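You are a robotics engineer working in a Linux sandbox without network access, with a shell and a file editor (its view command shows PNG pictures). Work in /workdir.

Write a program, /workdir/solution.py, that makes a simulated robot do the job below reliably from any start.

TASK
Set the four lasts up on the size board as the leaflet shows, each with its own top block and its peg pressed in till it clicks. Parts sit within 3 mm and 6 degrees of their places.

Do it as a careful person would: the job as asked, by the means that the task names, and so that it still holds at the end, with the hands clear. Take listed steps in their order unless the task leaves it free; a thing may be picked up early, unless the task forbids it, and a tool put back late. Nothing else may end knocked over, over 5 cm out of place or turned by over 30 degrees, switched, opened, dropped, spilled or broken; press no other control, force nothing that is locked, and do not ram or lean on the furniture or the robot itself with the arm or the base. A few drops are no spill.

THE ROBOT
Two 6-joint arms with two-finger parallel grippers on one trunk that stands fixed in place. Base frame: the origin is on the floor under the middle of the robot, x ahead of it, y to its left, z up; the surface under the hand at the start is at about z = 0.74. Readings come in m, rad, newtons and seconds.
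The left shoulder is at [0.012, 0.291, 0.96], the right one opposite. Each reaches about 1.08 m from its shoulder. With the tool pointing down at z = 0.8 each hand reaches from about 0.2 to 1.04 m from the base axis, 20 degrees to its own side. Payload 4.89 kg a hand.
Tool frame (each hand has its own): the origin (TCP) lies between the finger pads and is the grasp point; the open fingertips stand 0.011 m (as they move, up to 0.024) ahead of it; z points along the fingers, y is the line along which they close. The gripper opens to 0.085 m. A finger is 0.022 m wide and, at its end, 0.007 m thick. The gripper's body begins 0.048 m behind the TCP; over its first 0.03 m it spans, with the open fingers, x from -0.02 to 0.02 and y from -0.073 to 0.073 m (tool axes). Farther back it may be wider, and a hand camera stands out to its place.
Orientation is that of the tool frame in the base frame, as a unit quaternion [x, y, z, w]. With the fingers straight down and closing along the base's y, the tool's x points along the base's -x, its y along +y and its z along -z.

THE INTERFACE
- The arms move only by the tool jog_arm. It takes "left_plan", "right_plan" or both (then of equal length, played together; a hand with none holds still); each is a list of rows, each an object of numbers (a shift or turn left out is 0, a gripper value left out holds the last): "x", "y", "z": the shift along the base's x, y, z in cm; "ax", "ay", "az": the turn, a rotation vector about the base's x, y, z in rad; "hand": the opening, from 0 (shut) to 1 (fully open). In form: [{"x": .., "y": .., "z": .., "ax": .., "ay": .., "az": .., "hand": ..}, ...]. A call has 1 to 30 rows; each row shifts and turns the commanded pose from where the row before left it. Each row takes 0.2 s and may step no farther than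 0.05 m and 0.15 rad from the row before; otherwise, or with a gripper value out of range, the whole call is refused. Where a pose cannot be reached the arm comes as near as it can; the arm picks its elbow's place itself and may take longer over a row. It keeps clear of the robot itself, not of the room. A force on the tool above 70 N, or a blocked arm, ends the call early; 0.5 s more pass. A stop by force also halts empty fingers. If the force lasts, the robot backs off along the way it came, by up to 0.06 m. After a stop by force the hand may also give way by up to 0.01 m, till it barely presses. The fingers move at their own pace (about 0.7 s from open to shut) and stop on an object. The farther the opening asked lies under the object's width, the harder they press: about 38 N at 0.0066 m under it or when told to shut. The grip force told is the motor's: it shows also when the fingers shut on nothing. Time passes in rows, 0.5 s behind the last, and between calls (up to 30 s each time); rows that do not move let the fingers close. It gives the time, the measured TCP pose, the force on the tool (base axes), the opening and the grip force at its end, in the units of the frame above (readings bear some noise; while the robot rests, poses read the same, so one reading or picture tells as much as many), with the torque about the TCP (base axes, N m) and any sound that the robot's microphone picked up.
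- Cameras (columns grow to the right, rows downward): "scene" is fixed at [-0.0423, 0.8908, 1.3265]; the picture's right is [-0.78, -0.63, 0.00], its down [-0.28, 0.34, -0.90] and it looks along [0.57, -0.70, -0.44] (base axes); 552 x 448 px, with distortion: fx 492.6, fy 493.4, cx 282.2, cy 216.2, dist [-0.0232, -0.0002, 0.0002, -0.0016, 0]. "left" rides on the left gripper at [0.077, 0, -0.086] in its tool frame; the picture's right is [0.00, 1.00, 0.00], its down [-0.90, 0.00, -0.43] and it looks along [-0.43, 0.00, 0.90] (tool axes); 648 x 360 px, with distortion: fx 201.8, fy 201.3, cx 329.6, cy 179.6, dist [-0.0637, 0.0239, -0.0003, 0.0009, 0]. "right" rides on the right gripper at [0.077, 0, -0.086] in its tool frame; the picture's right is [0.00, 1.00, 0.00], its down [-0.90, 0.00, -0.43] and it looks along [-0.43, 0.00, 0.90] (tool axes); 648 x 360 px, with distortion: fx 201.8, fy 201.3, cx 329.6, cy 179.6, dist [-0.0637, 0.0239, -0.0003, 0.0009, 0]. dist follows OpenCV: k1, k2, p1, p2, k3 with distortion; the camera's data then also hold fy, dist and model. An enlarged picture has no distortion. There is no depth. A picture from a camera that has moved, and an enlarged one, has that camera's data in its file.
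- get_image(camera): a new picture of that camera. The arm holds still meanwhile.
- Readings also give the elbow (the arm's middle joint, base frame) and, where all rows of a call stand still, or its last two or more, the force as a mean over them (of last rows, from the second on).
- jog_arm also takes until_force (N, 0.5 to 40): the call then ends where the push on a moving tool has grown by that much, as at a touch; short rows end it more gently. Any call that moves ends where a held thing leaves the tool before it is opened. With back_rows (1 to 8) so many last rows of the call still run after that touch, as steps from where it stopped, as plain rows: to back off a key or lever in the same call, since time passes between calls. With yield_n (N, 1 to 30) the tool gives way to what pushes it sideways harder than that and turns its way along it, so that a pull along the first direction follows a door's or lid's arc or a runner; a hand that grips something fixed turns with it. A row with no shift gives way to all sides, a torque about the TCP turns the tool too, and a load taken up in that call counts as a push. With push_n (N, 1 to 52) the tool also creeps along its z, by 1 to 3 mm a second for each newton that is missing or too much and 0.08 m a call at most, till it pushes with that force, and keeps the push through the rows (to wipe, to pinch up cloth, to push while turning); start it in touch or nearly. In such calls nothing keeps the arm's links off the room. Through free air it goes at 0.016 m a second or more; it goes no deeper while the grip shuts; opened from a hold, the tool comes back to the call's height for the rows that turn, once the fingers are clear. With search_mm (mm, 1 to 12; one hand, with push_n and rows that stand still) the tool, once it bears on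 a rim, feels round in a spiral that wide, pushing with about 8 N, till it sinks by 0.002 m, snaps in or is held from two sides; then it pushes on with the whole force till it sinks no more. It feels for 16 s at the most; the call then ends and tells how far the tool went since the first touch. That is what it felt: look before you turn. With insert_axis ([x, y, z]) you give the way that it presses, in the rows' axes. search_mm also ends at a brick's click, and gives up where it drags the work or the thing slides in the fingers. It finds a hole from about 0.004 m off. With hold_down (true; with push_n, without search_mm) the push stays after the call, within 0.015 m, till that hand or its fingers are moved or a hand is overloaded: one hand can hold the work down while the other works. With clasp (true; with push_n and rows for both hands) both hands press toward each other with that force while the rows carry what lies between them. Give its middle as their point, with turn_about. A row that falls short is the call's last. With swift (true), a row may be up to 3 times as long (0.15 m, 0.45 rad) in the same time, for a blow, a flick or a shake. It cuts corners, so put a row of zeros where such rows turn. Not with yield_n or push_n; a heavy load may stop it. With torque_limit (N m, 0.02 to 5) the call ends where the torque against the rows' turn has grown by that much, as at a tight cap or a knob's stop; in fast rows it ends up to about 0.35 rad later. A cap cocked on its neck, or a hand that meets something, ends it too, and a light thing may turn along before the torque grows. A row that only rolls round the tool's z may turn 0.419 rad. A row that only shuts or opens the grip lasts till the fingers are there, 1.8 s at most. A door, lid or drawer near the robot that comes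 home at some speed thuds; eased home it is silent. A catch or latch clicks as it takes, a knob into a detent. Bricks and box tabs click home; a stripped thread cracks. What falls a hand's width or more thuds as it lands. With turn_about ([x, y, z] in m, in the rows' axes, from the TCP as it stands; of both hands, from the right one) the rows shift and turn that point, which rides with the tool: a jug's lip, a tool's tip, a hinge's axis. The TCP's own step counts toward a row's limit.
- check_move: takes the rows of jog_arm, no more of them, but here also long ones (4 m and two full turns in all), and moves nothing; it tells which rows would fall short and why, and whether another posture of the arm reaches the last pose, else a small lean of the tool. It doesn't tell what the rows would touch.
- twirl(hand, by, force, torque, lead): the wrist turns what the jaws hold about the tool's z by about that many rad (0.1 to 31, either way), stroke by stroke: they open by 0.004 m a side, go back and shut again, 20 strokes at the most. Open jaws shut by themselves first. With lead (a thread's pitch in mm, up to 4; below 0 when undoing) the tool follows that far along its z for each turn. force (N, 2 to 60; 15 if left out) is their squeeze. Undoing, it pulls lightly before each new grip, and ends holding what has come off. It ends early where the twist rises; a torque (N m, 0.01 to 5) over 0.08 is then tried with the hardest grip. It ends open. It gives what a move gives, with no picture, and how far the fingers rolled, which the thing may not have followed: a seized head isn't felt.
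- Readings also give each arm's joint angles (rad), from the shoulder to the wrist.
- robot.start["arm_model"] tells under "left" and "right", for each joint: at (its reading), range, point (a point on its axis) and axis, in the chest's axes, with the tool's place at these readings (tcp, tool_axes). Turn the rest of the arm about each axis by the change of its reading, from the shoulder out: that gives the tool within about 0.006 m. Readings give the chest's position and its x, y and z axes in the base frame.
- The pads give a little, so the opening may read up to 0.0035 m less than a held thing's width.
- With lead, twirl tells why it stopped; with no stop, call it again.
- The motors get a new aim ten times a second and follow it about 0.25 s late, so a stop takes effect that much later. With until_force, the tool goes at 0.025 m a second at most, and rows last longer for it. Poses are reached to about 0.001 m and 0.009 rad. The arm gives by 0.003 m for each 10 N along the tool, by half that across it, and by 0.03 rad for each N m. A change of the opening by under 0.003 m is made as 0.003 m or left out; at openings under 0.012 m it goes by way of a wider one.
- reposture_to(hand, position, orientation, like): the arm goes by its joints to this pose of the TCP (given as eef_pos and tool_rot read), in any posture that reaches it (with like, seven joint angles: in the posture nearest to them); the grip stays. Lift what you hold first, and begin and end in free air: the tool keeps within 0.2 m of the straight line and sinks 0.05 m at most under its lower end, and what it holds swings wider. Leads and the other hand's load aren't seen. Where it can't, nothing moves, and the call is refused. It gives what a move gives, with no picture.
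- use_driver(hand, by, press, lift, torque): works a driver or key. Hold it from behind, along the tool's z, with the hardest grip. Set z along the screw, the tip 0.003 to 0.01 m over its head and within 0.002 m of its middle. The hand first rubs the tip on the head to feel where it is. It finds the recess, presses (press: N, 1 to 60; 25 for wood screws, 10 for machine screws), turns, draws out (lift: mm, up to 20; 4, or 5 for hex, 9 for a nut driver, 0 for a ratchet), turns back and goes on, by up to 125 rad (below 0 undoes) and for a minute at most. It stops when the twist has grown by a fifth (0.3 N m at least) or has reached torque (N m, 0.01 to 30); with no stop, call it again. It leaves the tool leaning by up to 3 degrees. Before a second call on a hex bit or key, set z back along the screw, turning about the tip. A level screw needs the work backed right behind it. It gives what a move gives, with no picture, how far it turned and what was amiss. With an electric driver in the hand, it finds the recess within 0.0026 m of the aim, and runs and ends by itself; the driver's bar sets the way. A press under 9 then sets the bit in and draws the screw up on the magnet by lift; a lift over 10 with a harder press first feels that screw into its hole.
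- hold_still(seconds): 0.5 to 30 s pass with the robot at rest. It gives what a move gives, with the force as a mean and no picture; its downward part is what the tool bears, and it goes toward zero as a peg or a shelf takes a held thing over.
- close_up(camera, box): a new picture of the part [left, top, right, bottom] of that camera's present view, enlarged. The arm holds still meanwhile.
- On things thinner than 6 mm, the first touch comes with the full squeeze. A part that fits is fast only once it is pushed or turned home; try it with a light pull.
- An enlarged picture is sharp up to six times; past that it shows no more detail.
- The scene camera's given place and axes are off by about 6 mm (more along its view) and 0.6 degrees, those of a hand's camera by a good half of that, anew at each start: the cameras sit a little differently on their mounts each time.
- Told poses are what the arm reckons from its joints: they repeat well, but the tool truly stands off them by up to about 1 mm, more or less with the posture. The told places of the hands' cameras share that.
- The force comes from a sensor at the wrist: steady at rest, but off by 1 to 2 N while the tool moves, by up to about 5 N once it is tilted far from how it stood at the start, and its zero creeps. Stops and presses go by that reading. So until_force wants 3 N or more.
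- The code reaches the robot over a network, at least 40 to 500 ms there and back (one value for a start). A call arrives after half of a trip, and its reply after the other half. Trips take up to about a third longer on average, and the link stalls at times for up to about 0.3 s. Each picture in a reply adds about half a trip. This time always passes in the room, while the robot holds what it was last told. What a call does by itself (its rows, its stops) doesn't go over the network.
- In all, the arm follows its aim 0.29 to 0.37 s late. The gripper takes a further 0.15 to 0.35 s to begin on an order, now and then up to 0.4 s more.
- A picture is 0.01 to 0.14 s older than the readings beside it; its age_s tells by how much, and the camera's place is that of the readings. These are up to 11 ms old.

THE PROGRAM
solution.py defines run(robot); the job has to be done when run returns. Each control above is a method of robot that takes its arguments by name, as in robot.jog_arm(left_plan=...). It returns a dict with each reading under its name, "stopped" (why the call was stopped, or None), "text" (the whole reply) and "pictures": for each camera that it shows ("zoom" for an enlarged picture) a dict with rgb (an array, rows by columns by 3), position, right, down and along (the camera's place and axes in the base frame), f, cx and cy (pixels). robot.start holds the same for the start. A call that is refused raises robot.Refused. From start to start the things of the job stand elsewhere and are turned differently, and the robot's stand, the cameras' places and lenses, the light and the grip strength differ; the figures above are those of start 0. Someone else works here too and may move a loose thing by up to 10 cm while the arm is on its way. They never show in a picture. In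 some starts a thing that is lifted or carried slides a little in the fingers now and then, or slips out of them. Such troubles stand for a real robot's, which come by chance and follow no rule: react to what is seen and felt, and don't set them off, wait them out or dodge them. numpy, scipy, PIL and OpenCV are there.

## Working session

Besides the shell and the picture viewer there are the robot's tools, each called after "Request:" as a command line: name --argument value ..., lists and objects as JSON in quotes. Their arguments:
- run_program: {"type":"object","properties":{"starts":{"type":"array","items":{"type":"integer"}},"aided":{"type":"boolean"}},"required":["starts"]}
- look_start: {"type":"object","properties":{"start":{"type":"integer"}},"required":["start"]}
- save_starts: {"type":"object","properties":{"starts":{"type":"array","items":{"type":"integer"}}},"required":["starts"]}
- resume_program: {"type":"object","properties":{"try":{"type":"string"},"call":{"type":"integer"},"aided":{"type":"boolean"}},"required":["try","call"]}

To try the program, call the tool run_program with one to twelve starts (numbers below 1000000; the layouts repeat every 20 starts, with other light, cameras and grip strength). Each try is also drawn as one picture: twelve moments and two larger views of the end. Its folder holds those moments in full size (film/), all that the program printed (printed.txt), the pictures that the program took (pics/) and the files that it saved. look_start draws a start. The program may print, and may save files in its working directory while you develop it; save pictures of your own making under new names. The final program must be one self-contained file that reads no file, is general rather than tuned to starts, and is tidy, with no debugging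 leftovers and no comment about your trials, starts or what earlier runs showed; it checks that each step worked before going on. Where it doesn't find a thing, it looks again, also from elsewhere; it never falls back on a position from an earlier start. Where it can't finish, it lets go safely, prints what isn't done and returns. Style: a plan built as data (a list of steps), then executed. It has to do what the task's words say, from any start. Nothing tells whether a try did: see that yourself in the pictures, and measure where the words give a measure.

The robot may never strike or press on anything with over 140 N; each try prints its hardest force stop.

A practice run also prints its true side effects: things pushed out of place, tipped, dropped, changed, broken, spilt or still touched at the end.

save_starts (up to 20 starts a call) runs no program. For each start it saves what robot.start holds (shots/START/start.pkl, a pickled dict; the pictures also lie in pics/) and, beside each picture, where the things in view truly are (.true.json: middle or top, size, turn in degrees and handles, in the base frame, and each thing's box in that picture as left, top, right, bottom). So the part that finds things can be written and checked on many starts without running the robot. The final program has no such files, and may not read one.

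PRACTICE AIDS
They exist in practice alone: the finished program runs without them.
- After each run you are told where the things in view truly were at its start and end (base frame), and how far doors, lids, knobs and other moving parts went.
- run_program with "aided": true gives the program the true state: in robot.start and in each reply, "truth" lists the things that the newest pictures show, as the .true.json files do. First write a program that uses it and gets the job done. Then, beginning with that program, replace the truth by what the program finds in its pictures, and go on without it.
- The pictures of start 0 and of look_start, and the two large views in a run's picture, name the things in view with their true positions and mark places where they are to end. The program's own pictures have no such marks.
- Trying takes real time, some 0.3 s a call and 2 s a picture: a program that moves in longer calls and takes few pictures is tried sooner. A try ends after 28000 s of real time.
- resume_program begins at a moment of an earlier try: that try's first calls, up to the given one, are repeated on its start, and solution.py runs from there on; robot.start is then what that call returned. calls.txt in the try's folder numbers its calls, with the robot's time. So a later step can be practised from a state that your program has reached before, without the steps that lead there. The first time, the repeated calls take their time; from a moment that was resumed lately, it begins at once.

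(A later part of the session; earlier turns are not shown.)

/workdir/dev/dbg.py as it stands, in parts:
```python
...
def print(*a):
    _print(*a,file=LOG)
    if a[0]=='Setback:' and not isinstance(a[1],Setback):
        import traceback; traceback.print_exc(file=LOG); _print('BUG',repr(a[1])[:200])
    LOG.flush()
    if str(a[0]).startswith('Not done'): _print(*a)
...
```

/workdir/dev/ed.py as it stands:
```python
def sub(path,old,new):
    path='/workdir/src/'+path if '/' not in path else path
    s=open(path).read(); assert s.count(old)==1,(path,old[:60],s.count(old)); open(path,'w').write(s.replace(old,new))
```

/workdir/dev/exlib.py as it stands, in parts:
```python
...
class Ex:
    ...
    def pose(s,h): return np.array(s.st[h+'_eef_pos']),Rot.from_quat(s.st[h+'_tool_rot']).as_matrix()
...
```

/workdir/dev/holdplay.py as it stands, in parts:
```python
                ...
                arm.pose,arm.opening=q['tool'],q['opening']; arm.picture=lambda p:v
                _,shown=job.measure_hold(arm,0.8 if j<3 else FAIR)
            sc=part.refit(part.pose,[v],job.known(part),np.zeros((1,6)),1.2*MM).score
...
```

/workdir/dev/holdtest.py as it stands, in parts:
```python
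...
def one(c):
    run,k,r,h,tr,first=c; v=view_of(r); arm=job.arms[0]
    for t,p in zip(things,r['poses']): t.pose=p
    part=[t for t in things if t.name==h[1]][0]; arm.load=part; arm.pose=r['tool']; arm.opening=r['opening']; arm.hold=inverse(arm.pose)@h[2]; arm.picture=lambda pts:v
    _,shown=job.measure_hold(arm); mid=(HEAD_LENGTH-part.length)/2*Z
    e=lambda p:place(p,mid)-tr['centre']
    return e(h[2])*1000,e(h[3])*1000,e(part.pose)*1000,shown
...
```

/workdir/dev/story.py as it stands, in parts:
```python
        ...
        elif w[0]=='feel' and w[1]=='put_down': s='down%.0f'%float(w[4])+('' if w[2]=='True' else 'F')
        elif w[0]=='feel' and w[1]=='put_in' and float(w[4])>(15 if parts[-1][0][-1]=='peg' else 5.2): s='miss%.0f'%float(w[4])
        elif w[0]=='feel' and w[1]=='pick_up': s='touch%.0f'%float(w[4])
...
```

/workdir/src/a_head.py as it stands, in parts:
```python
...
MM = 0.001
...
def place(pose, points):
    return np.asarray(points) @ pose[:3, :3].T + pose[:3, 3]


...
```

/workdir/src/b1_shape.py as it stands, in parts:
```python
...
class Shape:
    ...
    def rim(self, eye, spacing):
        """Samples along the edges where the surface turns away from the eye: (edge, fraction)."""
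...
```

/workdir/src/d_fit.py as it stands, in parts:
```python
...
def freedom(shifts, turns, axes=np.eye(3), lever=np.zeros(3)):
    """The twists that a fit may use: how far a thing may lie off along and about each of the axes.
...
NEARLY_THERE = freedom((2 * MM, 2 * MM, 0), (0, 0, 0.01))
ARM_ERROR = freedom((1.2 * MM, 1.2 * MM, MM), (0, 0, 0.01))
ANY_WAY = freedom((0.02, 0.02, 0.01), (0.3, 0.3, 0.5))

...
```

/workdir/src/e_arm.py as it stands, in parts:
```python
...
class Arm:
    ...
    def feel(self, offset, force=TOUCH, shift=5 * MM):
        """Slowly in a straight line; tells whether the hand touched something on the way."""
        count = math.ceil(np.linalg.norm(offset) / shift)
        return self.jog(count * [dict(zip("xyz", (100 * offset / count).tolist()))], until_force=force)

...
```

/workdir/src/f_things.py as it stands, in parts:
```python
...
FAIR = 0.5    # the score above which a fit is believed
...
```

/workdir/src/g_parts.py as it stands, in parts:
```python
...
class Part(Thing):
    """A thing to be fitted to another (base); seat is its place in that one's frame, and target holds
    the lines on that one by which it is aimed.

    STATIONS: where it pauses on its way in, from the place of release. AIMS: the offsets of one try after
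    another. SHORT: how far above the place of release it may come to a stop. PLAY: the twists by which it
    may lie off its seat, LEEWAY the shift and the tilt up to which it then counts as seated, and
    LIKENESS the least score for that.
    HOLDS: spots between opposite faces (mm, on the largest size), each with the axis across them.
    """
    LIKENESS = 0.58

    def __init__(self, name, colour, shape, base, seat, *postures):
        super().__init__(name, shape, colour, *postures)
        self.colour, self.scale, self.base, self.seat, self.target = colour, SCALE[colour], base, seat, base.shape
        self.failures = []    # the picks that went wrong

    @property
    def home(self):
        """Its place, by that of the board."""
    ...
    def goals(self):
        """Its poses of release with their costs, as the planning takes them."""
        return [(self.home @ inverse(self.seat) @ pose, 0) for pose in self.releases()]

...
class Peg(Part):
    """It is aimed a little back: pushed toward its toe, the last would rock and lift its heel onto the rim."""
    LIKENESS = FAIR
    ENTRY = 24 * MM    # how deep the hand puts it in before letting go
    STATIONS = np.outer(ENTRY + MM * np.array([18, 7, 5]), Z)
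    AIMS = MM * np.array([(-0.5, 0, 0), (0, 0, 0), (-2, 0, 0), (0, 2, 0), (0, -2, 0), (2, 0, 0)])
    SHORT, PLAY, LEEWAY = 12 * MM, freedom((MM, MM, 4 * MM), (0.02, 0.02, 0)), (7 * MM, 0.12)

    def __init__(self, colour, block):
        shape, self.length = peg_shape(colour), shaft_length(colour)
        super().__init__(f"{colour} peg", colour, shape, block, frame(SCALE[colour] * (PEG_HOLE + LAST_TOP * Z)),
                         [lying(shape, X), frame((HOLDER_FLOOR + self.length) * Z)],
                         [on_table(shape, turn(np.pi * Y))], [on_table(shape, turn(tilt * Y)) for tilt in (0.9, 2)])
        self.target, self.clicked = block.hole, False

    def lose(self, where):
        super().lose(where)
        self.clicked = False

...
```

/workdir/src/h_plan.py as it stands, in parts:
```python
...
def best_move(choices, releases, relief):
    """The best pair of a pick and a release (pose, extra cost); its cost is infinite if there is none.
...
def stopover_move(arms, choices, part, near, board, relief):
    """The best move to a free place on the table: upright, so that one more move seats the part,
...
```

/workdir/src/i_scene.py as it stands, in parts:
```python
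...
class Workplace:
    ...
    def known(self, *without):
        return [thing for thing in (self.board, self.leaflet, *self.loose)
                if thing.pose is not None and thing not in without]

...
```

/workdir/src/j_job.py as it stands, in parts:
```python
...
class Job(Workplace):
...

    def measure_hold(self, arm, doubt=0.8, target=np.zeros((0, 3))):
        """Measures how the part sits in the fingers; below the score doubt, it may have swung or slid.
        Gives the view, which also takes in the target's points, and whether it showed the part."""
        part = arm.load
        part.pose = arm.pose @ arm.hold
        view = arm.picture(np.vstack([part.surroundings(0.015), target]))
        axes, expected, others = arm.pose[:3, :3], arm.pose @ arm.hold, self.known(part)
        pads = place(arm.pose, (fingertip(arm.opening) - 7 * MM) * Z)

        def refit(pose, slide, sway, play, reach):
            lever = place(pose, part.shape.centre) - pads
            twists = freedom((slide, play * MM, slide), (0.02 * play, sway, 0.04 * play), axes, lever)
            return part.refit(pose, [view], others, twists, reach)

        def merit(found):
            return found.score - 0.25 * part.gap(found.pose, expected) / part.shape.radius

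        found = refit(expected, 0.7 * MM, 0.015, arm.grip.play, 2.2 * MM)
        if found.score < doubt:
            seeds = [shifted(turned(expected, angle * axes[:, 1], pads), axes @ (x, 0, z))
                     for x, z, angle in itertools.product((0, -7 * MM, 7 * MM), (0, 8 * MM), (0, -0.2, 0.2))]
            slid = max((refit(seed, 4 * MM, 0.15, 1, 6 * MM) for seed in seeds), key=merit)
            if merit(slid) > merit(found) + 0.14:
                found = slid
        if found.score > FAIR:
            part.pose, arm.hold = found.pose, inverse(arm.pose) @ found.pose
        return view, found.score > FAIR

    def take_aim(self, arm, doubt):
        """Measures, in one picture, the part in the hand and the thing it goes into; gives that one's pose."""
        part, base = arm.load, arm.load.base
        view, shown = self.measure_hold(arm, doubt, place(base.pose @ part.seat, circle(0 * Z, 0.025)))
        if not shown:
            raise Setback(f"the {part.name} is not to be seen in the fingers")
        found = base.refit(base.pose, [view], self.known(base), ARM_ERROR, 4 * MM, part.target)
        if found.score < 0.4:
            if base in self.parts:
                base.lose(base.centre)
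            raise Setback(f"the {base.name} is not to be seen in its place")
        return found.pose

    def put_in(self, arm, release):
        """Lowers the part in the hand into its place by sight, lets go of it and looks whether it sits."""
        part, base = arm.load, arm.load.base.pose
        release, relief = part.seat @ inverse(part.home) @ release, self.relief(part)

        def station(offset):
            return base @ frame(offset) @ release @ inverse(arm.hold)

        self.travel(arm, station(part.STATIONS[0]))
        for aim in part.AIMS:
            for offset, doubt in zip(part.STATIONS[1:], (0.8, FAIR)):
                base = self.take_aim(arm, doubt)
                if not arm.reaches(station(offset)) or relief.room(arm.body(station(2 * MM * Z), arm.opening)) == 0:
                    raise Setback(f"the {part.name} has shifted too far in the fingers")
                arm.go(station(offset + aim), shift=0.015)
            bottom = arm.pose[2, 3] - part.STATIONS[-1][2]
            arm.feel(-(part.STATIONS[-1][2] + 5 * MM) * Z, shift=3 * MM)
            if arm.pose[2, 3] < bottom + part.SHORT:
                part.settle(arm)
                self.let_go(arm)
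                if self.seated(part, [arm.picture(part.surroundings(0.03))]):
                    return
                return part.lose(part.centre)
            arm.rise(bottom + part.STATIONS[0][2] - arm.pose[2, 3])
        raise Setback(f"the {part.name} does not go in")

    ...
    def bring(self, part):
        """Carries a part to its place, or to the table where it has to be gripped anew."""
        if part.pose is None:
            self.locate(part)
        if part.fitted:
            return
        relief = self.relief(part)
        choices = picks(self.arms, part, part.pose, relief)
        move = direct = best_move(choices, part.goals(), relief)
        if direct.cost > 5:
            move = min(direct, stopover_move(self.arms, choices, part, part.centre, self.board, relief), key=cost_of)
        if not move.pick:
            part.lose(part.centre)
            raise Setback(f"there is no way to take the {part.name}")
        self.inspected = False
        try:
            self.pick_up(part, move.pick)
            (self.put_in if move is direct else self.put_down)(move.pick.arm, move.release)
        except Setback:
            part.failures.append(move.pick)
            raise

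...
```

```bash
cd /workdir && python3 - <<'E'
import sys
sys.path.insert(0,'dev')
from ed import sub
sub('src/j_job.py','''        move = direct = best_move(choices, part.goals(), relief)
        if direct.cost > 5:
            move = min(direct, stopover_move(self.arms, choices, part, part.centre, self.board, relief), key=cost_of)
''','''        move = direct = best_move(choices, part.goals(), relief)
        if direct.cost > 3.5 + (bother := 1.5 * (1 + part.times_set_down)):
            stopover = stopover_move(self.arms, choices, part, part.centre, self.board, relief)
            move = stopover if stopover.cost + bother < direct.cost else direct
''')
sub('src/j_job.py','''        self.let_go(arm)
        part.lose(part.centre)

    def let_go''','''        self.let_go(arm)
        part.times_set_down += 1
        part.lose(part.centre)

    def let_go''')
sub('src/g_parts.py','''        self.failures = []    # the picks that went wrong
''','''        self.failures = []    # the picks that went wrong
        self.times_set_down = 0
''')
sub('src/j_job.py','''            arm.feel(-(part.STATIONS[-1][2] + 5 * MM) * Z, shift=3 * MM)''','''            arm.feel(-(part.STATIONS[-1][2] + part.OVERRUN) * Z, shift=3 * MM)''')
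sub('src/g_parts.py','''    another. SHORT: how far above the place of release it may come to a stop. PLAY: the twists by which it
    may lie off its seat, LEEWAY the shift and the tilt up to which it then counts as seated, and
    LIKENESS the least score for that.''','''    another. SHORT, OVERRUN: how far above and below the place of release it may come to a stop.
    PLAY: the twists by which it may lie off its seat, LEEWAY the shift and the tilt up to which it then
    counts as seated, and LIKENESS the least score for that.''')
sub('src/g_parts.py','''    LIKENESS = 0.58
''','''    OVERRUN, LIKENESS = 5 * MM, 0.58
''')
sub('src/g_parts.py','''    """It is aimed a little back: pushed toward its toe, the last would rock and lift its heel onto the rim."""
    LIKENESS = FAIR
    ENTRY = 24 * MM    # how deep the hand puts it in before letting go
''','''    """The hand lets go of it before it binds in the hole: from there on it would lever the last about."""
    OVERRUN, LIKENESS = 0, FAIR
    ENTRY = 15 * MM    # how deep the hand puts it in
''')
sub('src/g_parts.py','SHORT, PLAY, LEEWAY = 12 * MM,','SHORT, PLAY, LEEWAY = 7 * MM,')
sub('src/g_parts.py','[(-0.5, 0, 0), (0, 0, 0), (-2, 0, 0)','[(-0.3, 0, 0), (0, 0, 0), (-2, 0, 0)')
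sub('dev/story.py',"(15 if parts[-1][0][-1]=='peg' else 5.2)","(5 if parts[-1][0][-1]=='peg' else 5.2)")
E
grep -n "places" -A2 src/g_parts.py | tail -4; python3 dev/story.py 026_start91 | grep "^yellow block" | cut -c200-900; awk '/^== yellow top block/{n++} n==3' runs/026_start91/dbg.txt | head -24 | cut -c1-110;  awk '/^== white top block/{n++} n==1' runs/026_start90/dbg.txt | head -14 | cut -c1-110
```

```text
--
202:    def places(self):
203-        return [shifted(self.seat, height * Z) for height in np.arange(0, self.length - 0.01, 7 * MM)]
204-
2.0 t0 t w33 @256] miss18 miss7 !the yellow block has shifted too far in the fingers down15 #78(0.47 0.04 0.755 up 0 0 1) #80(0.47 0.04 0.755 up 0 0 1) [l c3.5 t14 h w33 @297]
== yellow top block right cost 2.0 tilt 0 cam t w 33 [ 0.52 -0.28  0.76] t 558.9 call 256
  #71 confirm block 0.99 1.00 0.8 0.1 0 0 0 0.2
  #72 hold 0.99/0.99 0.6 0.3 -0.5 0 0.3 0.3 open 33.5 
  #73 hold 0.98/0.98 0.1 0 -0.1 0 0.1 -0.1 open 33.5 
  #73 take_aim last 0.93 0.13 3.2 -1 0.5 0 0 0.4
  #74 hold 0.98/0.98 0 0 0 0 -0.1 -0.1 open 33.5 
  #74 take_aim last 0.89 0.16 0.2 -0.7 -1.8 0 0 0.4
  feel put_in True left 18.3 [ 3.4 -0.6  0.1]
  #75 hold 0.99/0.99 0 0 0 0 0.6 0 open 33.5 
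  #75 take_aim last 0.93 0.13 2.3 -0.3 0.1 0 0 0.6
  #76 hold 0.51/0.51 -0.1 -0.3 0.9 0.4 -0.6 1.5 open 33.5 
  #76 take_aim last 0.95 0.18 2.3 -0.2 0.4 0 0 0.5
  feel put_in True left 7.1 [-0.2  0.5 -0.3]
  #77 hold 0.41/0.95 2.6 -0.2 2.3 -2.3 -0.6 -1 open 26.5 
  #77 take_aim last 0.90 0.14 -0.5 -0.4 -1.7 0 0 0.2
Setback: the yellow top block has shifted too far in the fingers
  feel put_down True left 15.1 [0.2 0.7 0.3]
  find yellow top block True [78, 79] ([0.465, 0.04, 0.755], 'up', array([0., 0., 1.]))
  find yellow top block True [80, 81] ([0.465, 0.039, 0.755], 'up', array([0., 0., 1.]))
== white top block right cost 0.0 tilt 0 cam t w 38 [ 0.67 -0.38  0.76] t 270.8 call 141
  #42 confirm block 0.94 1.00 0.8 1 0 0 0 0
  #43 hold 0.97/0.97 0.2 0.1 -0.9 0 0 0 open 39.3 
  #44 hold 0.96/0.96 0.2 0.1 -0.1 -0.1 0.1 -0.2 open 39.3 
  #44 take_aim last 0.87 0.13 0.7 -0.8 0.3 0 0 -0.1
  #45 hold 0.98/0.98 0.1 0 -0.1 0.1 -0.1 0.1 open 39.3 
  #45 take_aim last 0.88 0.17 0.5 -0.3 -0.1 0 0 -0.5
  feel put_in True left 15.0 [ 3.3  0.9 -0.5]
  #46 hold 0.69/0.98 0.9 0 -0.6 -0.2 -6.4 -0.2 open 39.3 
  #46 take_aim last 0.89 0.12 0.1 -0.5 0.1 0 0 -0.1
  #47 hold 0.95/0.95 0 0 -0.1 0 -0.2 0 open 39.3 
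  #47 take_aim last 0.90 0.12 -0.9 0.1 -0.1 0 0 -0.4
  feel put_in True left 3.0 [ 0.4 -0.5  0.3]
  #48 seated white top block True base 0.75 own 0.94 -0.4 0.3 0 0 0 -0.1
```

```bash
cd /workdir && cat > dev/blockaim.py <<'E'
import sys,glob,re
rows=[]
for d in sorted(sum((glob.glob(f'/workdir/runs/{a}*') for a in sys.argv[1:]),[])):
    c=None
    for l in open(d+'/dbg.txt'):
        w=l.split()
        if l.startswith('=='): c=(w[1],w[4][0],w[10],w[12],w[8]) if w[2]=='top' else None; aims=[]
        elif c and len(w)>2 and w[1]=='take_aim': aims.append(w[0]+' '+w[4]+' '+' '.join('%4s'%x for x in w[5:8]))
        elif c and w[:2]==['feel','put_in']:
            rows.append('%s w%s t%2s %-6s %s %s | %s | left %4s %s'%(c[2],c[3],c[4],c[0],c[1],d[-2:],' | '.join(aims[-2:]),w[4],'MISS' if float(w[4])>5.2 else '')); c=None
print('\n'.join(sorted(rows)))
E
python3 dev/blockaim.py 025 026 | cut -c1-100; python3 dev/show.py 026_start91 73 74 75 76
```

```text
h w30 t 0 red    l 80 | #68 0.20 -1.2 -0.7    0 | #69 0.28 -1.3 -0.3    0 | left  3.1 
h w30 t 0 red    l 81 | #59 0.20  0.2  0.9    0 | #60 0.25  0.1  0.9    0 | left  3.4 
h w30 t 0 red    l 82 | #60 0.18  0.1  0.6    0 | #61 0.25  0.1  0.7    0 | left  2.9 
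h w30 t 0 red    l 83 | #80 0.20  0.9 -0.2    0 | #81 0.27  0.9 -0.2    0 | left  3.3 
h w30 t 0 red    l 84 | #90 0.21  0.2 -0.3    0 | #91 0.25  0.4 -0.3    0 | left  3.6 
h w30 t 0 red    l 85 | #67 0.18  0.3    0    0 | #68 0.27  0.4 -0.1    0 | left  3.3 
h w30 t 0 red    l 86 | #84 0.19 -0.8  0.7    0 | #85 0.26 -1.1  0.8    0 | left  3.3 
h w30 t 0 red    l 87 | #79 0.19  0.1  0.5    0 | #80 0.25 -0.1  0.6    0 | left  3.6 
h w30 t 0 red    l 89 | #65 0.19  0.2  0.1    0 | #66 0.27    0 -0.1    0 | left  3.5 
h w30 t 0 red    l 90 | #67 0.19  0.1 -0.1 -0.7 | #68 0.28  0.2 -0.1 -0.3 | left  3.8 
h w30 t 0 red    l 91 | #96 0.22  1.3 -0.4 -0.8 | #97 0.27  1.6 -0.1 -0.9 | left  4.3 
h w30 t 0 red    l 92 | #73 0.18 -1.1  0.1 -0.7 | #74 0.29 -1.3  0.2 -0.4 | left  3.5 
h w30 t 0 red    l 93 | #72 0.18  0.3    0    0 | #73 0.24  0.7  0.2 -0.5 | left  3.6 
h w30 t 0 red    l 94 | #89 0.21  1.7 -0.3 -0.5 | #90 0.27  1.7 -0.1  0.1 | left  3.0 
h w30 t 0 red    l 95 | #59 0.19  1.9 -0.2    0 | #60 0.27    2 -0.1 -0.2 | left  3.6 
h w30 t 0 red    l 96 | #60 0.20  0.8 -1.1    0 | #61 0.27  1.2   -1 -0.8 | left  4.3 
h w30 t 0 red    l 98 | #66 0.19 -0.4 -1.2 -0.4 | #67 0.25 -0.2 -1.1 -0.6 | left  3.4 
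h w30 t 9 red    l 88 | #86 0.21  1.4  0.5    0 | #87 0.28  1.1  0.6    0 | left  3.9 
h w30 t14 red    l 99 | #92 0.22  0.4 -0.1   -1 | #93 0.20  0.6 -0.2   -1 | left  3.9 
h w33 t 0 yellow r 82 | #55 0.16  0.3 -0.5    0 | #56 0.23  0.4 -0.5    0 | left  3.3 
h w33 t 0 yellow r 87 | #72 0.15    0 -0.6    0 | #73 0.27  0.2 -0.6    0 | left 18.0 MISS
h w33 t 0 yellow r 95 | #54 0.16 -1.3  0.2  0.1 | #55 0.23 -0.9  0.6  0.1 | left  2.7 
h w33 t14 yellow l 91 | #84 0.21  1.8 -0.8  0.1 | #85 0.20  2.1 -0.9   -1 | left  3.8 
h w35 t 0 blue   l 89 | #55 0.14 -0.1  0.1    0 | #56 0.23 -0.1 -0.1    0 | left  3.3 
h w35 t 0 blue   l 90 | #51 0.16 -0.6  0.3 -0.2 | #52 0.21 -0.5  0.3 -0.3 | left  3.8 
h w35 t 0 blue   l 91 | #57 0.13 -2.2  0.2 -0.6 | #58 0.16 -1.8  0.6 -0.9 | left  4.2 
h w35 t 0 blue   l 96 | #44 0.15  0.8 -0.7 -0.4 | #45 0.21  1.3 -0.6 -1.3 | left  5.3 MISS
h w35 t 0 blue   l 97 | #49 0.13 -0.7  0.2 -1.7 | #50 0.24   -1  0.1 -0.6 | left  3.5 
h w35 t 0 blue   r 87 | #67 0.15  0.1    0    0 | #68 0.16    0 -0.2    0 | left  3.2 
h w38 t 0 white  r 81 | #39 0.10 -0.8  0.1    0 | #40 0.16 -0.4 -0.4    0 | left  3.0 
h w38 t 0 white  r 83 | #65 0.10   -1 -0.3    0 | #66 0.21   -1 -0.6    0 | left  2.8 
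h w38 t 0 white  r 84 | #58 0.12 -0.6 -0.1    0 | #59 0.16 -0.4 -0.2    0 | left  3.2 
h w38 t 0 white  r 85 | #52 0.11 -0.1 -0.1    0 | #53 0.15    0 -0.4    0 | left  3.0 
h w38 t 0 white  r 86 | #69 0.10  0.4  0.3    0 | #70 0.20  0.3    0    0 | left  3.5 
h w38 t 0 white  r 88 | #50 0.10  0.5 -0.2    0 | #51 0.19  0.2  0.3    0 | left  3.2 
h w38 t 0 white  r 91 | #52 0.11  1.9  0.1  0.4 | #53 0.16  2.7    1 -1.1 | left  4.1 
h w38 t 0 white  r 92 | #52 0.11  0.2 -0.2 -0.4 | #53 0.16  0.2 -0.4 -0.5 | left -0.8 
h w38 t 0 white  r 93 | #39 0.13  0.8  2.8 -0.3 | #40 0.16  0.8  2.8  0.1 | left  3.0 
h w38 t 0 white  r 94 | #56 0.12  0.4  0.2 -0.7 | #57 0.15 -0.3 -0.1  0.6 | left  1.9 
h w38 t 0 white  r 95 | #39 0.10 -1.6    0 -0.2 | #40 0.17 -1.7  0.5  0.1 | left  2.6 
h w38 t 0 white  r 96 | #39 0.11 -0.6  1.4 -0.7 | #40 0.16   -1  1.3  0.4 | left  2.5 
h w38 t 0 white  r 97 | #44 0.11    1  0.2 -0.8 | #45 0.19  0.1  0.2  0.3 | left  3.3 
h w38 t 0 white  r 98 | #45 0.10  0.9  0.7 -0.1 | #46 0.17  0.4    1    1 | left  1.3 
h w38 t 9 white  r 89 | #50 0.12 -0.1  0.1    0 | #51 0.22  0.1  0.9    0 | left  3.3 
h w38 t14 white  r 99 | #63 0.17  0.6 -0.5  0.4 | #64 0.20  0.7  0.1 -0.1 | left  3.1 
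t w30 t 0 red    l 97 | #59 0.16 -0.7 -0.5  0.5 | #60 0.19   -1 -0.4  0.6 | left  2.4 
t w33 t 0 yellow r 80 | #63 0.13    1  0.2    0 | #64 0.20  0.8  0.4    0 | left  3.7 
t w33 t 0 yellow r 81 | #54 0.13    0 -1.1    0 | #55 0.20  0.1 -1.2    0 | left  3.1 
t w33 t 0 yellow r 83 | #75 0.14 -1.3 -0.3    0 | #76 0.20   -1    0    0 | left  2.9 
t w33 t 0 yellow r 84 | #85 0.14    0 -0.1    0 | #86 0.22 -0.2 -0.3    0 | left  3.1 
t w33 t 0 yellow r 85 | #62 0.14 -0.7  0.1    0 | #63 0.21 -0.8 -0.1    0 | left  3.2 
t w33 t 0 yellow r 86 | #79 0.14  0.8 -1.1    0 | #80 0.19  0.9 -0.7    0 | left  3.1 
t w33 t 0 yellow r 88 | #81 0.13   -1 -1.3    0 | #82 0.21 -0.8 -0.9    0 | left  3.1 
t w33 t 0 yellow r 89 | #60 0.13 -0.2  0.4    0 | #61 0.21 -0.1  0.6    0 | left  3.7 
t w33 t 0 yellow r 90 | #62 0.14  0.1    0 -0.2 | #63 0.21    0  0.1 -0.3 | left  3.4 
t w33 t 0 yellow r 91 | #73 0.13  3.2   -1  0.5 | #74 0.16  0.2 -0.7 -1.8 | left 18.3 MISS
t w33 t 0 yellow r 93 | #61 0.12  0.1  2.4  0.4 | #62 0.18 -0.1  2.2  0.2 | left  3.1 
t w33 t 0 yellow r 94 | #79 0.13 -1.7 -0.1  0.1 | #80 0.23 -1.3    0  0.4 | left  2.5 
t w33 t 0 yellow r 96 | #55 0.14 -1.1  0.7  0.7 | #56 0.22 -0.7    1  0.5 | left  2.6 
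t w33 t 0 yellow r 97 | #54 0.12  0.5 -0.1    0 | #55 0.18  0.2 -0.1 -0.2 | left  3.3 
t w33 t 0 yellow r 98 | #55 0.13  1.4  0.4  0.8 | #56 0.20  0.9  0.3    0 | left  2.5 
t w33 t 0 yellow r 99 | #79 0.14    1    0    1 | #80 0.22  0.6 -0.1 -0.2 | left  3.2 
t w33 t14 yellow r 92 | #68 0.18 -0.5 -0.2 -1.5 | #69 0.13 -0.7 -0.1 -1.3 | left  4.4 
t w35 t 0 blue   l 80 | #58 0.11 -0.8    0    0 | #59 0.18 -0.9 -0.4    0 | left  3.5 
t w35 t 0 blue   l 81 | #44 0.12  0.2    0    0 | #45 0.18  0.2 -0.1    0 | left  3.3 
t w35 t 0 blue   l 82 | #50 0.12 -0.3  0.1    0 | #51 0.21    0  0.1    0 | left  2.8 
t w35 t 0 blue   l 83 | #70 0.12 -0.6  0.2    0 | #71 0.19 -0.7  0.3    0 | left  3.2 
t w35 t 0 blue   l 85 | #57 0.11  0.2 -0.1    0 | #58 0.16 -0.2  0.1    0 | left  3.4 
t w35 t 0 blue   l 86 | #74 0.12 -1.2    1    0 | #75 0.19 -1.3    1    0 | left  3.3 
t w35 t 0 blue   l 88 | #55 0.12  0.2  1.4    0 | #56 0.18  0.2  1.7    0 | left 16.8 MISS
t w35 t 0 blue   l 92 | #63 0.13  0.6  0.1  1.3 | #64 0.15 -0.1    0 -0.4 | left  3.1 
t w35 t 0 blue   l 94 | #67 0.10  0.7  0.3    0 | #68 0.18  0.5  0.6    0 | left  3.0 
t w35 t 0 blue   l 95 | #44 0.12  0.9  0.1 -0.1 | #45 0.19  0.6  0.4  0.1 | left  2.9 
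t w35 t 0 blue   l 98 | #50 0.13 -2.2 -0.3 -0.1 | #51 0.18   -2 -0.2 -0.1 | left  2.4 
t w35 t 0 blue   l 99 | #68 0.11 -0.9  0.2 -0.1 | #69 0.20 -0.9  0.4  0.2 | left  2.8 
t w35 t 0 blue   r 84 | #78 0.12 -0.3 -0.1    0 | #79 0.19 -0.5  0.2    0 | left 15.6 MISS
t w35 t 0 blue   r 93 | #50 0.13    0 -0.1  0.9 | #51 0.18 -0.6    0  0.4 | left  2.9 
t w38 t 0 white  l 80 | #53 0.13 -0.1    0    0 | #54 0.18 -0.3  0.5    0 | left  2.5 
t w38 t 0 white  r 82 | #45 0.12  0.6 -0.6    0 | #46 0.18  0.5 -0.1    0 | left  3.1 
t w38 t 0 white  r 87 | #56 0.12  0.8   -1    0 | #57 0.17  0.6 -0.7    0 | left  2.7 
t w38 t 0 white  r 90 | #44 0.13  0.7 -0.8  0.3 | #45 0.17  0.5 -0.3 -0.1 | left 15.0 MISS
```

View /workdir/pics/a.png

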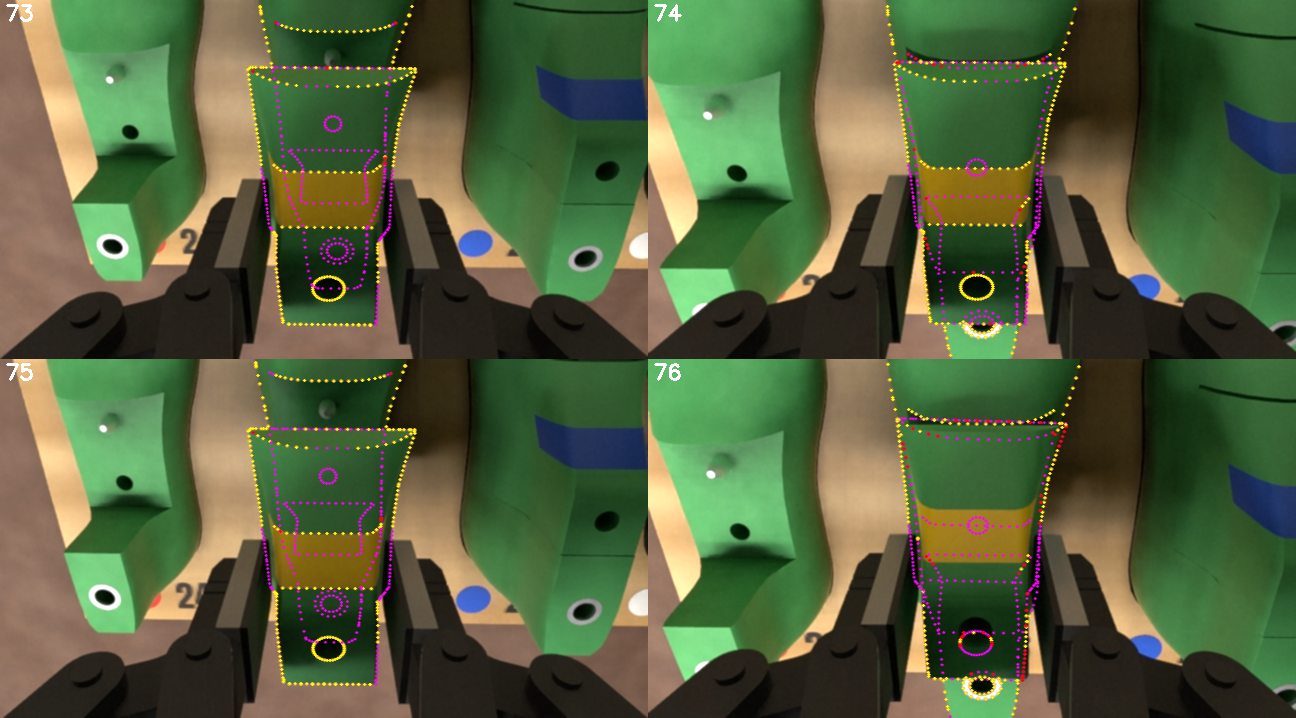

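```bash
cd /workdir && python3 - <<'E'
import sys
sys.path.insert(0,'dev')
from ed import sub
sub('src/d_fit.py','''ARM_ERROR = freedom((1.2 * MM, 1.2 * MM, MM), (0, 0, 0.01))
''','')
sub('src/j_job.py','''    def measure_hold(self, arm, doubt=0.8, target=np.zeros((0, 3))):
        """Measures how the part sits in the fingers; below the score doubt, it may have swung or slid.
''','''    def measure_hold(self, arm, target=np.zeros((0, 3))):
        """Measures how the part sits in the fingers; where it fits poorly, it may have swung or slid.
''')
sub('src/j_job.py','if found.score < doubt:','if found.score < 0.8:')
sub('src/j_job.py','''    def take_aim(self, arm, doubt):
        """Measures, in one picture, the part in the hand and the thing it goes into; gives that one's pose."""
''','''    def take_aim(self, arm):
        """Measures, in one picture, the part in the hand and the thing it goes into; gives that one's pose.
        The more the hand leans, the less its height is to be trusted."""
''')
sub('src/j_job.py','self.measure_hold(arm, doubt, place(','self.measure_hold(arm, place(')
sub('src/j_job.py','''        found = base.refit(base.pose, [view], self.known(base), ARM_ERROR, 4 * MM, part.target)''','''        twists = freedom(1.3 * MM * np.array([1, 1, np.linalg.norm(arm.pose[:2, 2])]), (0, 0, 0.01))
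        found = base.refit(base.pose, [view], self.known(base), twists, 4 * MM, part.target)''')
sub('src/j_job.py','''            for offset, doubt in zip(part.STATIONS[1:], (0.8, FAIR)):
                base = self.take_aim(arm, doubt)''','''            for offset in part.STATIONS[1:]:
                base = self.take_aim(arm)''')
sub('dev/holdplay.py','job.measure_hold(arm,0.8 if j<3 else FAIR)','job.measure_hold(arm)')
E
python3 dev/build.py dev/dbg.py; sed -n 1,12p dev/build.py
```

```text
import glob,sys
parts=[open(f).read().strip('\n') for f in sorted(glob.glob('/workdir/src/*.py'))]+[open(f).read().strip('\n') for f in sys.argv[1:]]
open('/workdir/solution.py','w').write('\n\n\n'.join(parts)+'\n')
```

Request:
run_program --starts '[93,95,99,86,88,89,85,87]' --aided true

```text
start 93: the program ran to its end; ended at 1052 s after 480 calls; force stops 0; side effects: none; picture: runs/027_start93/film.png
truly, at the start (base frame, m): red-toed last middle [0.47, -0.31, 0.77], turned 26.0 degrees; red-striped top block middle [0.828, 0.588, 0.758], turned -169.0 degrees; yellow-toed last middle [0.686, 0.328, 0.773], turned -2.0 degrees; yellow-striped top block middle [0.952, -0.239, 0.759], turned 62.0 degrees; blue-toed last middle [0.667, -0.162, 0.775], turned -16.0 degrees; blue-striped top block middle [0.826, 0.039, 0.761], turned -80.0 degrees; white-toed last middle [0.587, 0.445, 0.778], turned -8.0 degrees; white-striped top block middle [0.82, -0.196, 0.762], turned -115.0 degrees; locking peg middle [0.816, 0.511, 0.746], turned 110.0 degrees; locking peg middle [0.815, -0.281, 0.746], turned 158.0 degrees; locking peg middle [0.689, -0.343, 0.778], turned -90.0 degrees; locking peg middle [0.745, 0.523, 0.78], turned -90.0 degrees
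truly, at the end (base frame, m): red-toed last middle [0.675, 0.221, 0.78], turned 0.0 degrees; red-striped top block middle [0.67, 0.222, 0.792], turned 0.0 degrees; yellow-toed last middle [0.681, 0.136, 0.783], turned 0.0 degrees; yellow-striped top block middle [0.675, 0.137, 0.796], turned -1.0 degrees; blue-toed last middle [0.687, 0.049, 0.785], turned 0.0 degrees; blue-striped top block middle [0.681, 0.05, 0.8], turned 0.0 degrees; white-toed last middle [0.694, -0.042, 0.788], turned 0.0 degrees; white-striped top block middle [0.688, -0.04, 0.803], turned 0.0 degrees; locking peg middle [0.656, 0.224, 0.795], turned -162.0 degrees; locking peg middle [0.66, 0.138, 0.8], turned -170.0 degrees; locking peg middle [0.665, 0.051, 0.802], turned 146.0 degrees; locking peg middle [0.671, -0.04, 0.806], turned 176.0 degrees

start 95: the program ran to its end; ended at 746 s after 363 calls; force stops 0; side effects: none; picture: runs/027_start95/film.png
truly, at the start (base frame, m): red-toed last middle [0.559, -0.325, 0.77], turned -10.0 degrees; red-striped top block middle [0.666, 0.27, 0.758], turned 137.0 degrees; yellow-toed last middle [0.748, 0.566, 0.773], turned 15.0 degrees; yellow-striped top block middle [0.749, -0.33, 0.759], turned 12.0 degrees; blue-toed last middle [0.736, -0.2, 0.775], turned 7.0 degrees; blue-striped top block middle [0.768, 0.293, 0.761], turned -177.0 degrees; white-toed last middle [0.512, 0.308, 0.778], turned -153.0 degrees; white-striped top block middle [0.807, -0.485, 0.762], turned -154.0 degrees; locking peg middle [0.849, 0.301, 0.746], turned -25.0 degrees; locking peg middle [0.602, -0.48, 0.746], turned -143.0 degrees; locking peg middle [0.689, -0.393, 0.778], turned -90.0 degrees; locking peg middle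 [0.745, 0.473, 0.78], turned -90.0 degrees
truly, at the end (base frame, m): red-toed last middle [0.674, 0.172, 0.78], turned 0.0 degrees; red-striped top block middle [0.669, 0.173, 0.792], turned -1.0 degrees; yellow-toed last middle [0.681, 0.087, 0.783], turned 0.0 degrees; yellow-striped top block middle [0.676, 0.088, 0.796], turned 0.0 degrees; blue-toed last middle [0.687, 0.0, 0.785], turned 0.0 degrees; blue-striped top block middle [0.681, 0.001, 0.8], turned 0.0 degrees; white-toed last middle [0.694, -0.092, 0.788], turned 0.0 degrees; white-striped top block middle [0.688, -0.09, 0.803], turned 0.0 degrees; locking peg middle [0.655, 0.174, 0.795], turned -176.0 degrees; locking peg middle [0.661, 0.089, 0.799], turned -95.0 degrees; locking peg middle [0.665, 0.002, 0.802], turned 141.0 degrees; locking peg middle [0.671, -0.09, 0.806], turned 116.0 degrees

start 99: the program ran to its end; ended at 1016 s after 400 calls; force stops 0; side effects: none; picture: runs/027_start99/film.png
truly, at the start (base frame, m): red-toed last middle [0.82, -0.554, 0.77], turned -41.0 degrees; red-striped top block middle [0.735, 0.302, 0.758], turned 125.0 degrees; yellow-toed last middle [0.702, 0.194, 0.773], turned 8.0 degrees; yellow-striped top block middle [0.742, -0.4, 0.759], turned 115.0 degrees; blue-toed last middle [0.677, -0.288, 0.775], turned -18.0 degrees; blue-striped top block middle [0.516, 0.243, 0.761], turned 175.0 degrees; white-toed last middle [0.649, 0.465, 0.778], turned -19.0 degrees; white-striped top block middle [0.9, -0.329, 0.762], turned -57.0 degrees; locking peg middle [0.827, 0.241, 0.746], turned 3.0 degrees; locking peg middle [0.509, -0.377, 0.746], turned -40.0 degrees; locking peg middle [0.639, -0.493, 0.778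], turned -90.0 degrees; locking peg middle [0.695, 0.373, 0.78], turned -90.0 degrees; last leaflet middle [0.926, -0.06, 0.873], turned -90.0 degrees
truly, at the end (base frame, m): red-toed last middle [0.625, 0.072, 0.78], turned 0.0 degrees; red-striped top block middle [0.619, 0.073, 0.792], turned 0.0 degrees; yellow-toed last middle [0.631, -0.014, 0.783], turned 0.0 degrees; yellow-striped top block middle [0.625, -0.013, 0.796], turned 1.0 degrees; blue-toed last middle [0.638, -0.102, 0.785], turned 1.0 degrees; blue-striped top block middle [0.631, -0.101, 0.8], turned 1.0 degrees; white-toed last middle [0.644, -0.192, 0.788], turned 0.0 degrees; white-striped top block middle [0.638, -0.19, 0.803], turned 0.0 degrees; locking peg middle [0.606, 0.074, 0.795], turned 177.0 degrees; locking peg middle [0.61, -0.012, 0.799], turned 157.0 degrees; locking peg middle [0.616, -0.1, 0.803], turned 10.0 degrees; locking peg middle [0.621, -0.19, 0.806], turned -140.0 degrees

start 86: the program ran to its end; ended at 916 s after 414 calls; force stops 0; side effects: none; picture: runs/027_start86/film.png
truly, at the start (base frame, m): red-toed last middle [0.515, -0.441, 0.77], turned 84.0 degrees; red-striped top block middle [0.824, 0.227, 0.758], turned -102.0 degrees; yellow-toed last middle [0.591, 0.227, 0.773], turned 5.0 degrees; yellow-striped top block middle [0.749, -0.401, 0.759], turned -111.0 degrees; blue-toed last middle [0.582, -0.263, 0.775], turned -172.0 degrees; blue-striped top block middle [0.876, 0.328, 0.761], turned -40.0 degrees; white-toed last middle [0.584, 0.389, 0.778], turned 130.0 degrees; white-striped top block middle [0.73, -0.301, 0.762], turned 100.0 degrees; locking peg middle [0.766, 0.118, 0.746], turned 7.0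 degrees; locking peg middle [0.619, -0.373, 0.746], turned -102.0 degrees; locking peg middle [0.639, -0.443, 0.778], turned -90.0 degrees; locking peg middle [0.695, 0.423, 0.78], turned -90.0 degrees; last leaflet middle [0.904, -0.06, 0.873], turned -87.0 degrees
truly, at the end (base frame, m): red-toed last middle [0.625, 0.122, 0.78], turned 0.0 degrees; red-striped top block middle [0.62, 0.123, 0.792], turned -1.0 degrees; yellow-toed last middle [0.631, 0.037, 0.783], turned 0.0 degrees; yellow-striped top block middle [0.625, 0.039, 0.796], turned 0.0 degrees; blue-toed last middle [0.637, -0.051, 0.785], turned 0.0 degrees; blue-striped top block middle [0.631, -0.05, 0.8], turned 0.0 degrees; white-toed last middle [0.644, -0.142, 0.788], turned 0.0 degrees; white-striped top block middle [0.637, -0.141, 0.803], turned 0.0 degrees; locking peg middle [0.606, 0.124, 0.795], turned 135.0 degrees; locking peg middle [0.611, 0.039, 0.799], turned -98.0 degrees; locking peg middle [0.615, -0.05, 0.803], turned -104.0 degrees; locking peg middle [0.621, -0.14, 0.806], turned -52.0 degrees

start 88: the program ran to its end; ended at 907 s after 431 calls; force stops 0; side effects: none; picture: runs/027_start88/film.png
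truly, at the start (base frame, m): red-toed last middle [0.685, -0.354, 0.77], turned 159.0 degrees; red-striped top block middle [0.829, 0.033, 0.758], turned -43.0 degrees; yellow-toed last middle [0.697, 0.251, 0.773], turned -6.0 degrees; yellow-striped top block middle [0.937, -0.435, 0.759], turned -158.0 degrees; blue-toed last middle [0.683, -0.246, 0.775], turned 0.0 degrees; blue-striped top block middle [0.837, 0.197, 0.761], turned -96.0 degrees; white-toed last middle [0.905, 0.361, 0.778], turned -102.0 degrees; white-striped top block middle [0.919, -0.296, 0.762], turned 141.0 degrees; locking peg middle [0.565, 0.398, 0.746], turned 13.0 degrees; locking peg middle [0.855, -0.417, 0.746], turned -9.0 degrees; locking peg middle [0.689, -0.443, 0.778], turned -90.0 degrees; locking peg middle [0.745, 0.423, 0.78], turned -90.0 degrees
truly, at the end (base frame, m): red-toed last middle [0.674, 0.122, 0.78], turned 0.0 degrees; red-striped top block middle [0.669, 0.123, 0.792], turned 0.0 degrees; yellow-toed last middle [0.682, 0.037, 0.783], turned 0.0 degrees; yellow-striped top block middle [0.676, 0.038, 0.796], turned 0.0 degrees; blue-toed last middle [0.688, -0.051, 0.785], turned 0.0 degrees; blue-striped top block middle [0.681, -0.049, 0.8], turned 0.0 degrees; white-toed last middle [0.695, -0.142, 0.788], turned -1.0 degrees; white-striped top block middle [0.688, -0.141, 0.803], turned 0.0 degrees; locking peg middle [0.656, 0.124, 0.795], turned -144.0 degrees; locking peg middle [0.661, 0.039, 0.799], turned -123.0 degrees; locking peg middle [0.666, -0.049, 0.802], turned -102.0 degrees; locking peg middle [0.672, -0.14, 0.806], turned -169.0 degrees

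start 89: the program ran to its end; ended at 938 s after 405 calls; force stops 0; side effects: none; picture: runs/027_start89/film.png
truly, at the start (base frame, m): red-toed last middle [0.717, -0.308, 0.77], turned 0.0 degrees; red-striped top block middle [0.659, 0.567, 0.758], turned -58.0 degrees; yellow-toed last middle [0.744, 0.295, 0.773], turned 168.0 degrees; yellow-striped top block middle [0.713, -0.462, 0.759], turned -146.0 degrees; blue-toed last middle [0.686, -0.212, 0.775], turned 6.0 degrees; blue-striped top block middle [0.917, 0.492, 0.761], turned 39.0 degrees; white-toed last middle [0.671, 0.425, 0.778], turned -18.0 degrees; white-striped top block middle [0.954, -0.194, 0.762], turned -72.0 degrees; locking peg middle [0.833, 0.467, 0.746], turned -72.0 degrees; locking peg middle [0.599, -0.312, 0.746], turned -121.0 degrees; locking peg middle [0.739, -0.393, 0.778], turned -90.0 degrees; locking peg middle [0.795, 0.473, 0.78], turned -90.0 degrees
truly, at the end (base frame, m): red-toed last middle [0.724, 0.171, 0.78], turned -1.0 degrees; red-striped top block middle [0.719, 0.172, 0.792], turned -1.0 degrees; yellow-toed last middle [0.732, 0.087, 0.783], turned 0.0 degrees; yellow-striped top block middle [0.725, 0.088, 0.796], turned -1.0 degrees; blue-toed last middle [0.738, -0.002, 0.785], turned 0.0 degrees; blue-striped top block middle [0.732, 0.0, 0.8], turned 0.0 degrees; white-toed last middle [0.744, -0.091, 0.788], turned 1.0 degrees; white-striped top block middle [0.737, -0.09, 0.803], turned 1.0 degrees; locking peg middle [0.706, 0.173, 0.795], turned -162.0 degrees; locking peg middle [0.711, 0.089, 0.799], turned -100.0 degrees; locking peg middle [0.716, 0.0, 0.802], turned -102.0 degrees; locking peg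 middle [0.721, -0.089, 0.806], turned 134.0 degrees

start 85: the program ran to its end; ended at 691 s after 363 calls; force stops 0; side effects: none; picture: runs/027_start85/film.png
truly, at the start (base frame, m): red-toed last middle [0.43, -0.346, 0.77], turned -91.0 degrees; red-striped top block middle [0.616, 0.572, 0.758], turned -84.0 degrees; yellow-toed last middle [0.531, 0.327, 0.773], turned 0.0 degrees; yellow-striped top block middle [0.727, -0.395, 0.759], turned -76.0 degrees; blue-toed last middle [0.556, -0.203, 0.775], turned -6.0 degrees; blue-striped top block middle [0.744, 0.349, 0.761], turned 44.0 degrees; white-toed last middle [0.468, 0.487, 0.778], turned 119.0 degrees; white-striped top block middle [0.556, -0.483, 0.762], turned -48.0 degrees; locking peg middle [0.656, 0.317, 0.746], turned -145.0 degrees; locking peg middle [0.695, -0.145, 0.746], turned -168.0 degrees; locking peg middle [0.589, -0.393, 0.778], turned -90.0 degrees; locking peg middle [0.645, 0.473, 0.78], turned -90.0 degrees; last leaflet middle [0.869, 0.053, 0.873], turned -93.0 degrees
truly, at the end (base frame, m): red-toed last middle [0.574, 0.172, 0.78], turned 0.0 degrees; red-striped top block middle [0.569, 0.173, 0.792], turned 1.0 degrees; yellow-toed last middle [0.582, 0.087, 0.783], turned 0.0 degrees; yellow-striped top block middle [0.576, 0.088, 0.796], turned 0.0 degrees; blue-toed last middle [0.587, -0.001, 0.785], turned 0.0 degrees; blue-striped top block middle [0.582, 0.0, 0.8], turned 0.0 degrees; white-toed last middle [0.595, -0.091, 0.788], turned 0.0 degrees; white-striped top block middle [0.588, -0.089, 0.803], turned 1.0 degrees; locking peg middle [0.555, 0.174, 0.795], turned -166.0 degrees; locking peg middle [0.561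, 0.089, 0.8], turned -79.0 degrees; locking peg middle [0.566, 0.001, 0.802], turned -168.0 degrees; locking peg middle [0.572, -0.089, 0.806], turned 168.0 degrees

start 87: the program ran to its end; ended at 1150 s after 494 calls; force stops 0; side effects: none; picture: runs/027_start87/film.png
truly, at the start (base frame, m): red-toed last middle [0.647, -0.305, 0.77], turned 4.0 degrees; red-striped top block middle [0.889, 0.298, 0.758], turned -85.0 degrees; yellow-toed last middle [0.479, 0.232, 0.773], turned 5.0 degrees; yellow-striped top block middle [0.719, -0.385, 0.759], turned -11.0 degrees; blue-toed last middle [0.465, -0.258, 0.775], turned -4.0 degrees; blue-striped top block middle [0.802, 0.438, 0.761], turned -106.0 degrees; white-toed last middle [0.592, 0.337, 0.778], turned -8.0 degrees; white-striped top block middle [0.807, -0.303, 0.762], turned -161.0 degrees; locking peg middle [0.806, 0.278, 0.746], turned 64.0 degrees; locking peg middle [0.545, -0.392, 0.746], turned -58.0 degrees; locking peg middle [0.589, -0.443, 0.778], turned -90.0 degrees; locking peg middle [0.645, 0.423, 0.78], turned -90.0 degrees; last leaflet middle [0.844, -0.008, 0.873], turned -90.0 degrees
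truly, at the end (base frame, m): red-toed last middle [0.575, 0.122, 0.78], turned 0.0 degrees; red-striped top block middle [0.57, 0.123, 0.792], turned 0.0 degrees; yellow-toed last middle [0.581, 0.037, 0.783], turned 0.0 degrees; yellow-striped top block middle [0.575, 0.038, 0.796], turned -1.0 degrees; blue-toed last middle [0.588, -0.051, 0.785], turned 0.0 degrees; blue-striped top block middle [0.582, -0.05, 0.8], turned 0.0 degrees; white-toed last middle [0.594, -0.141, 0.788], turned 0.0 degrees; white-striped top block middle [0.587, -0.139, 0.803], turned -1.0 degrees; locking peg middle [0.557, 0.124, 0.795], turned 38.0 degrees; locking peg middle [0.561, 0.039, 0.799], turned -172.0 degrees; locking peg middle [0.566, -0.049, 0.802], turned -69.0 degrees; locking peg middle [0.57, -0.139, 0.806], turned -176.0 degrees
```

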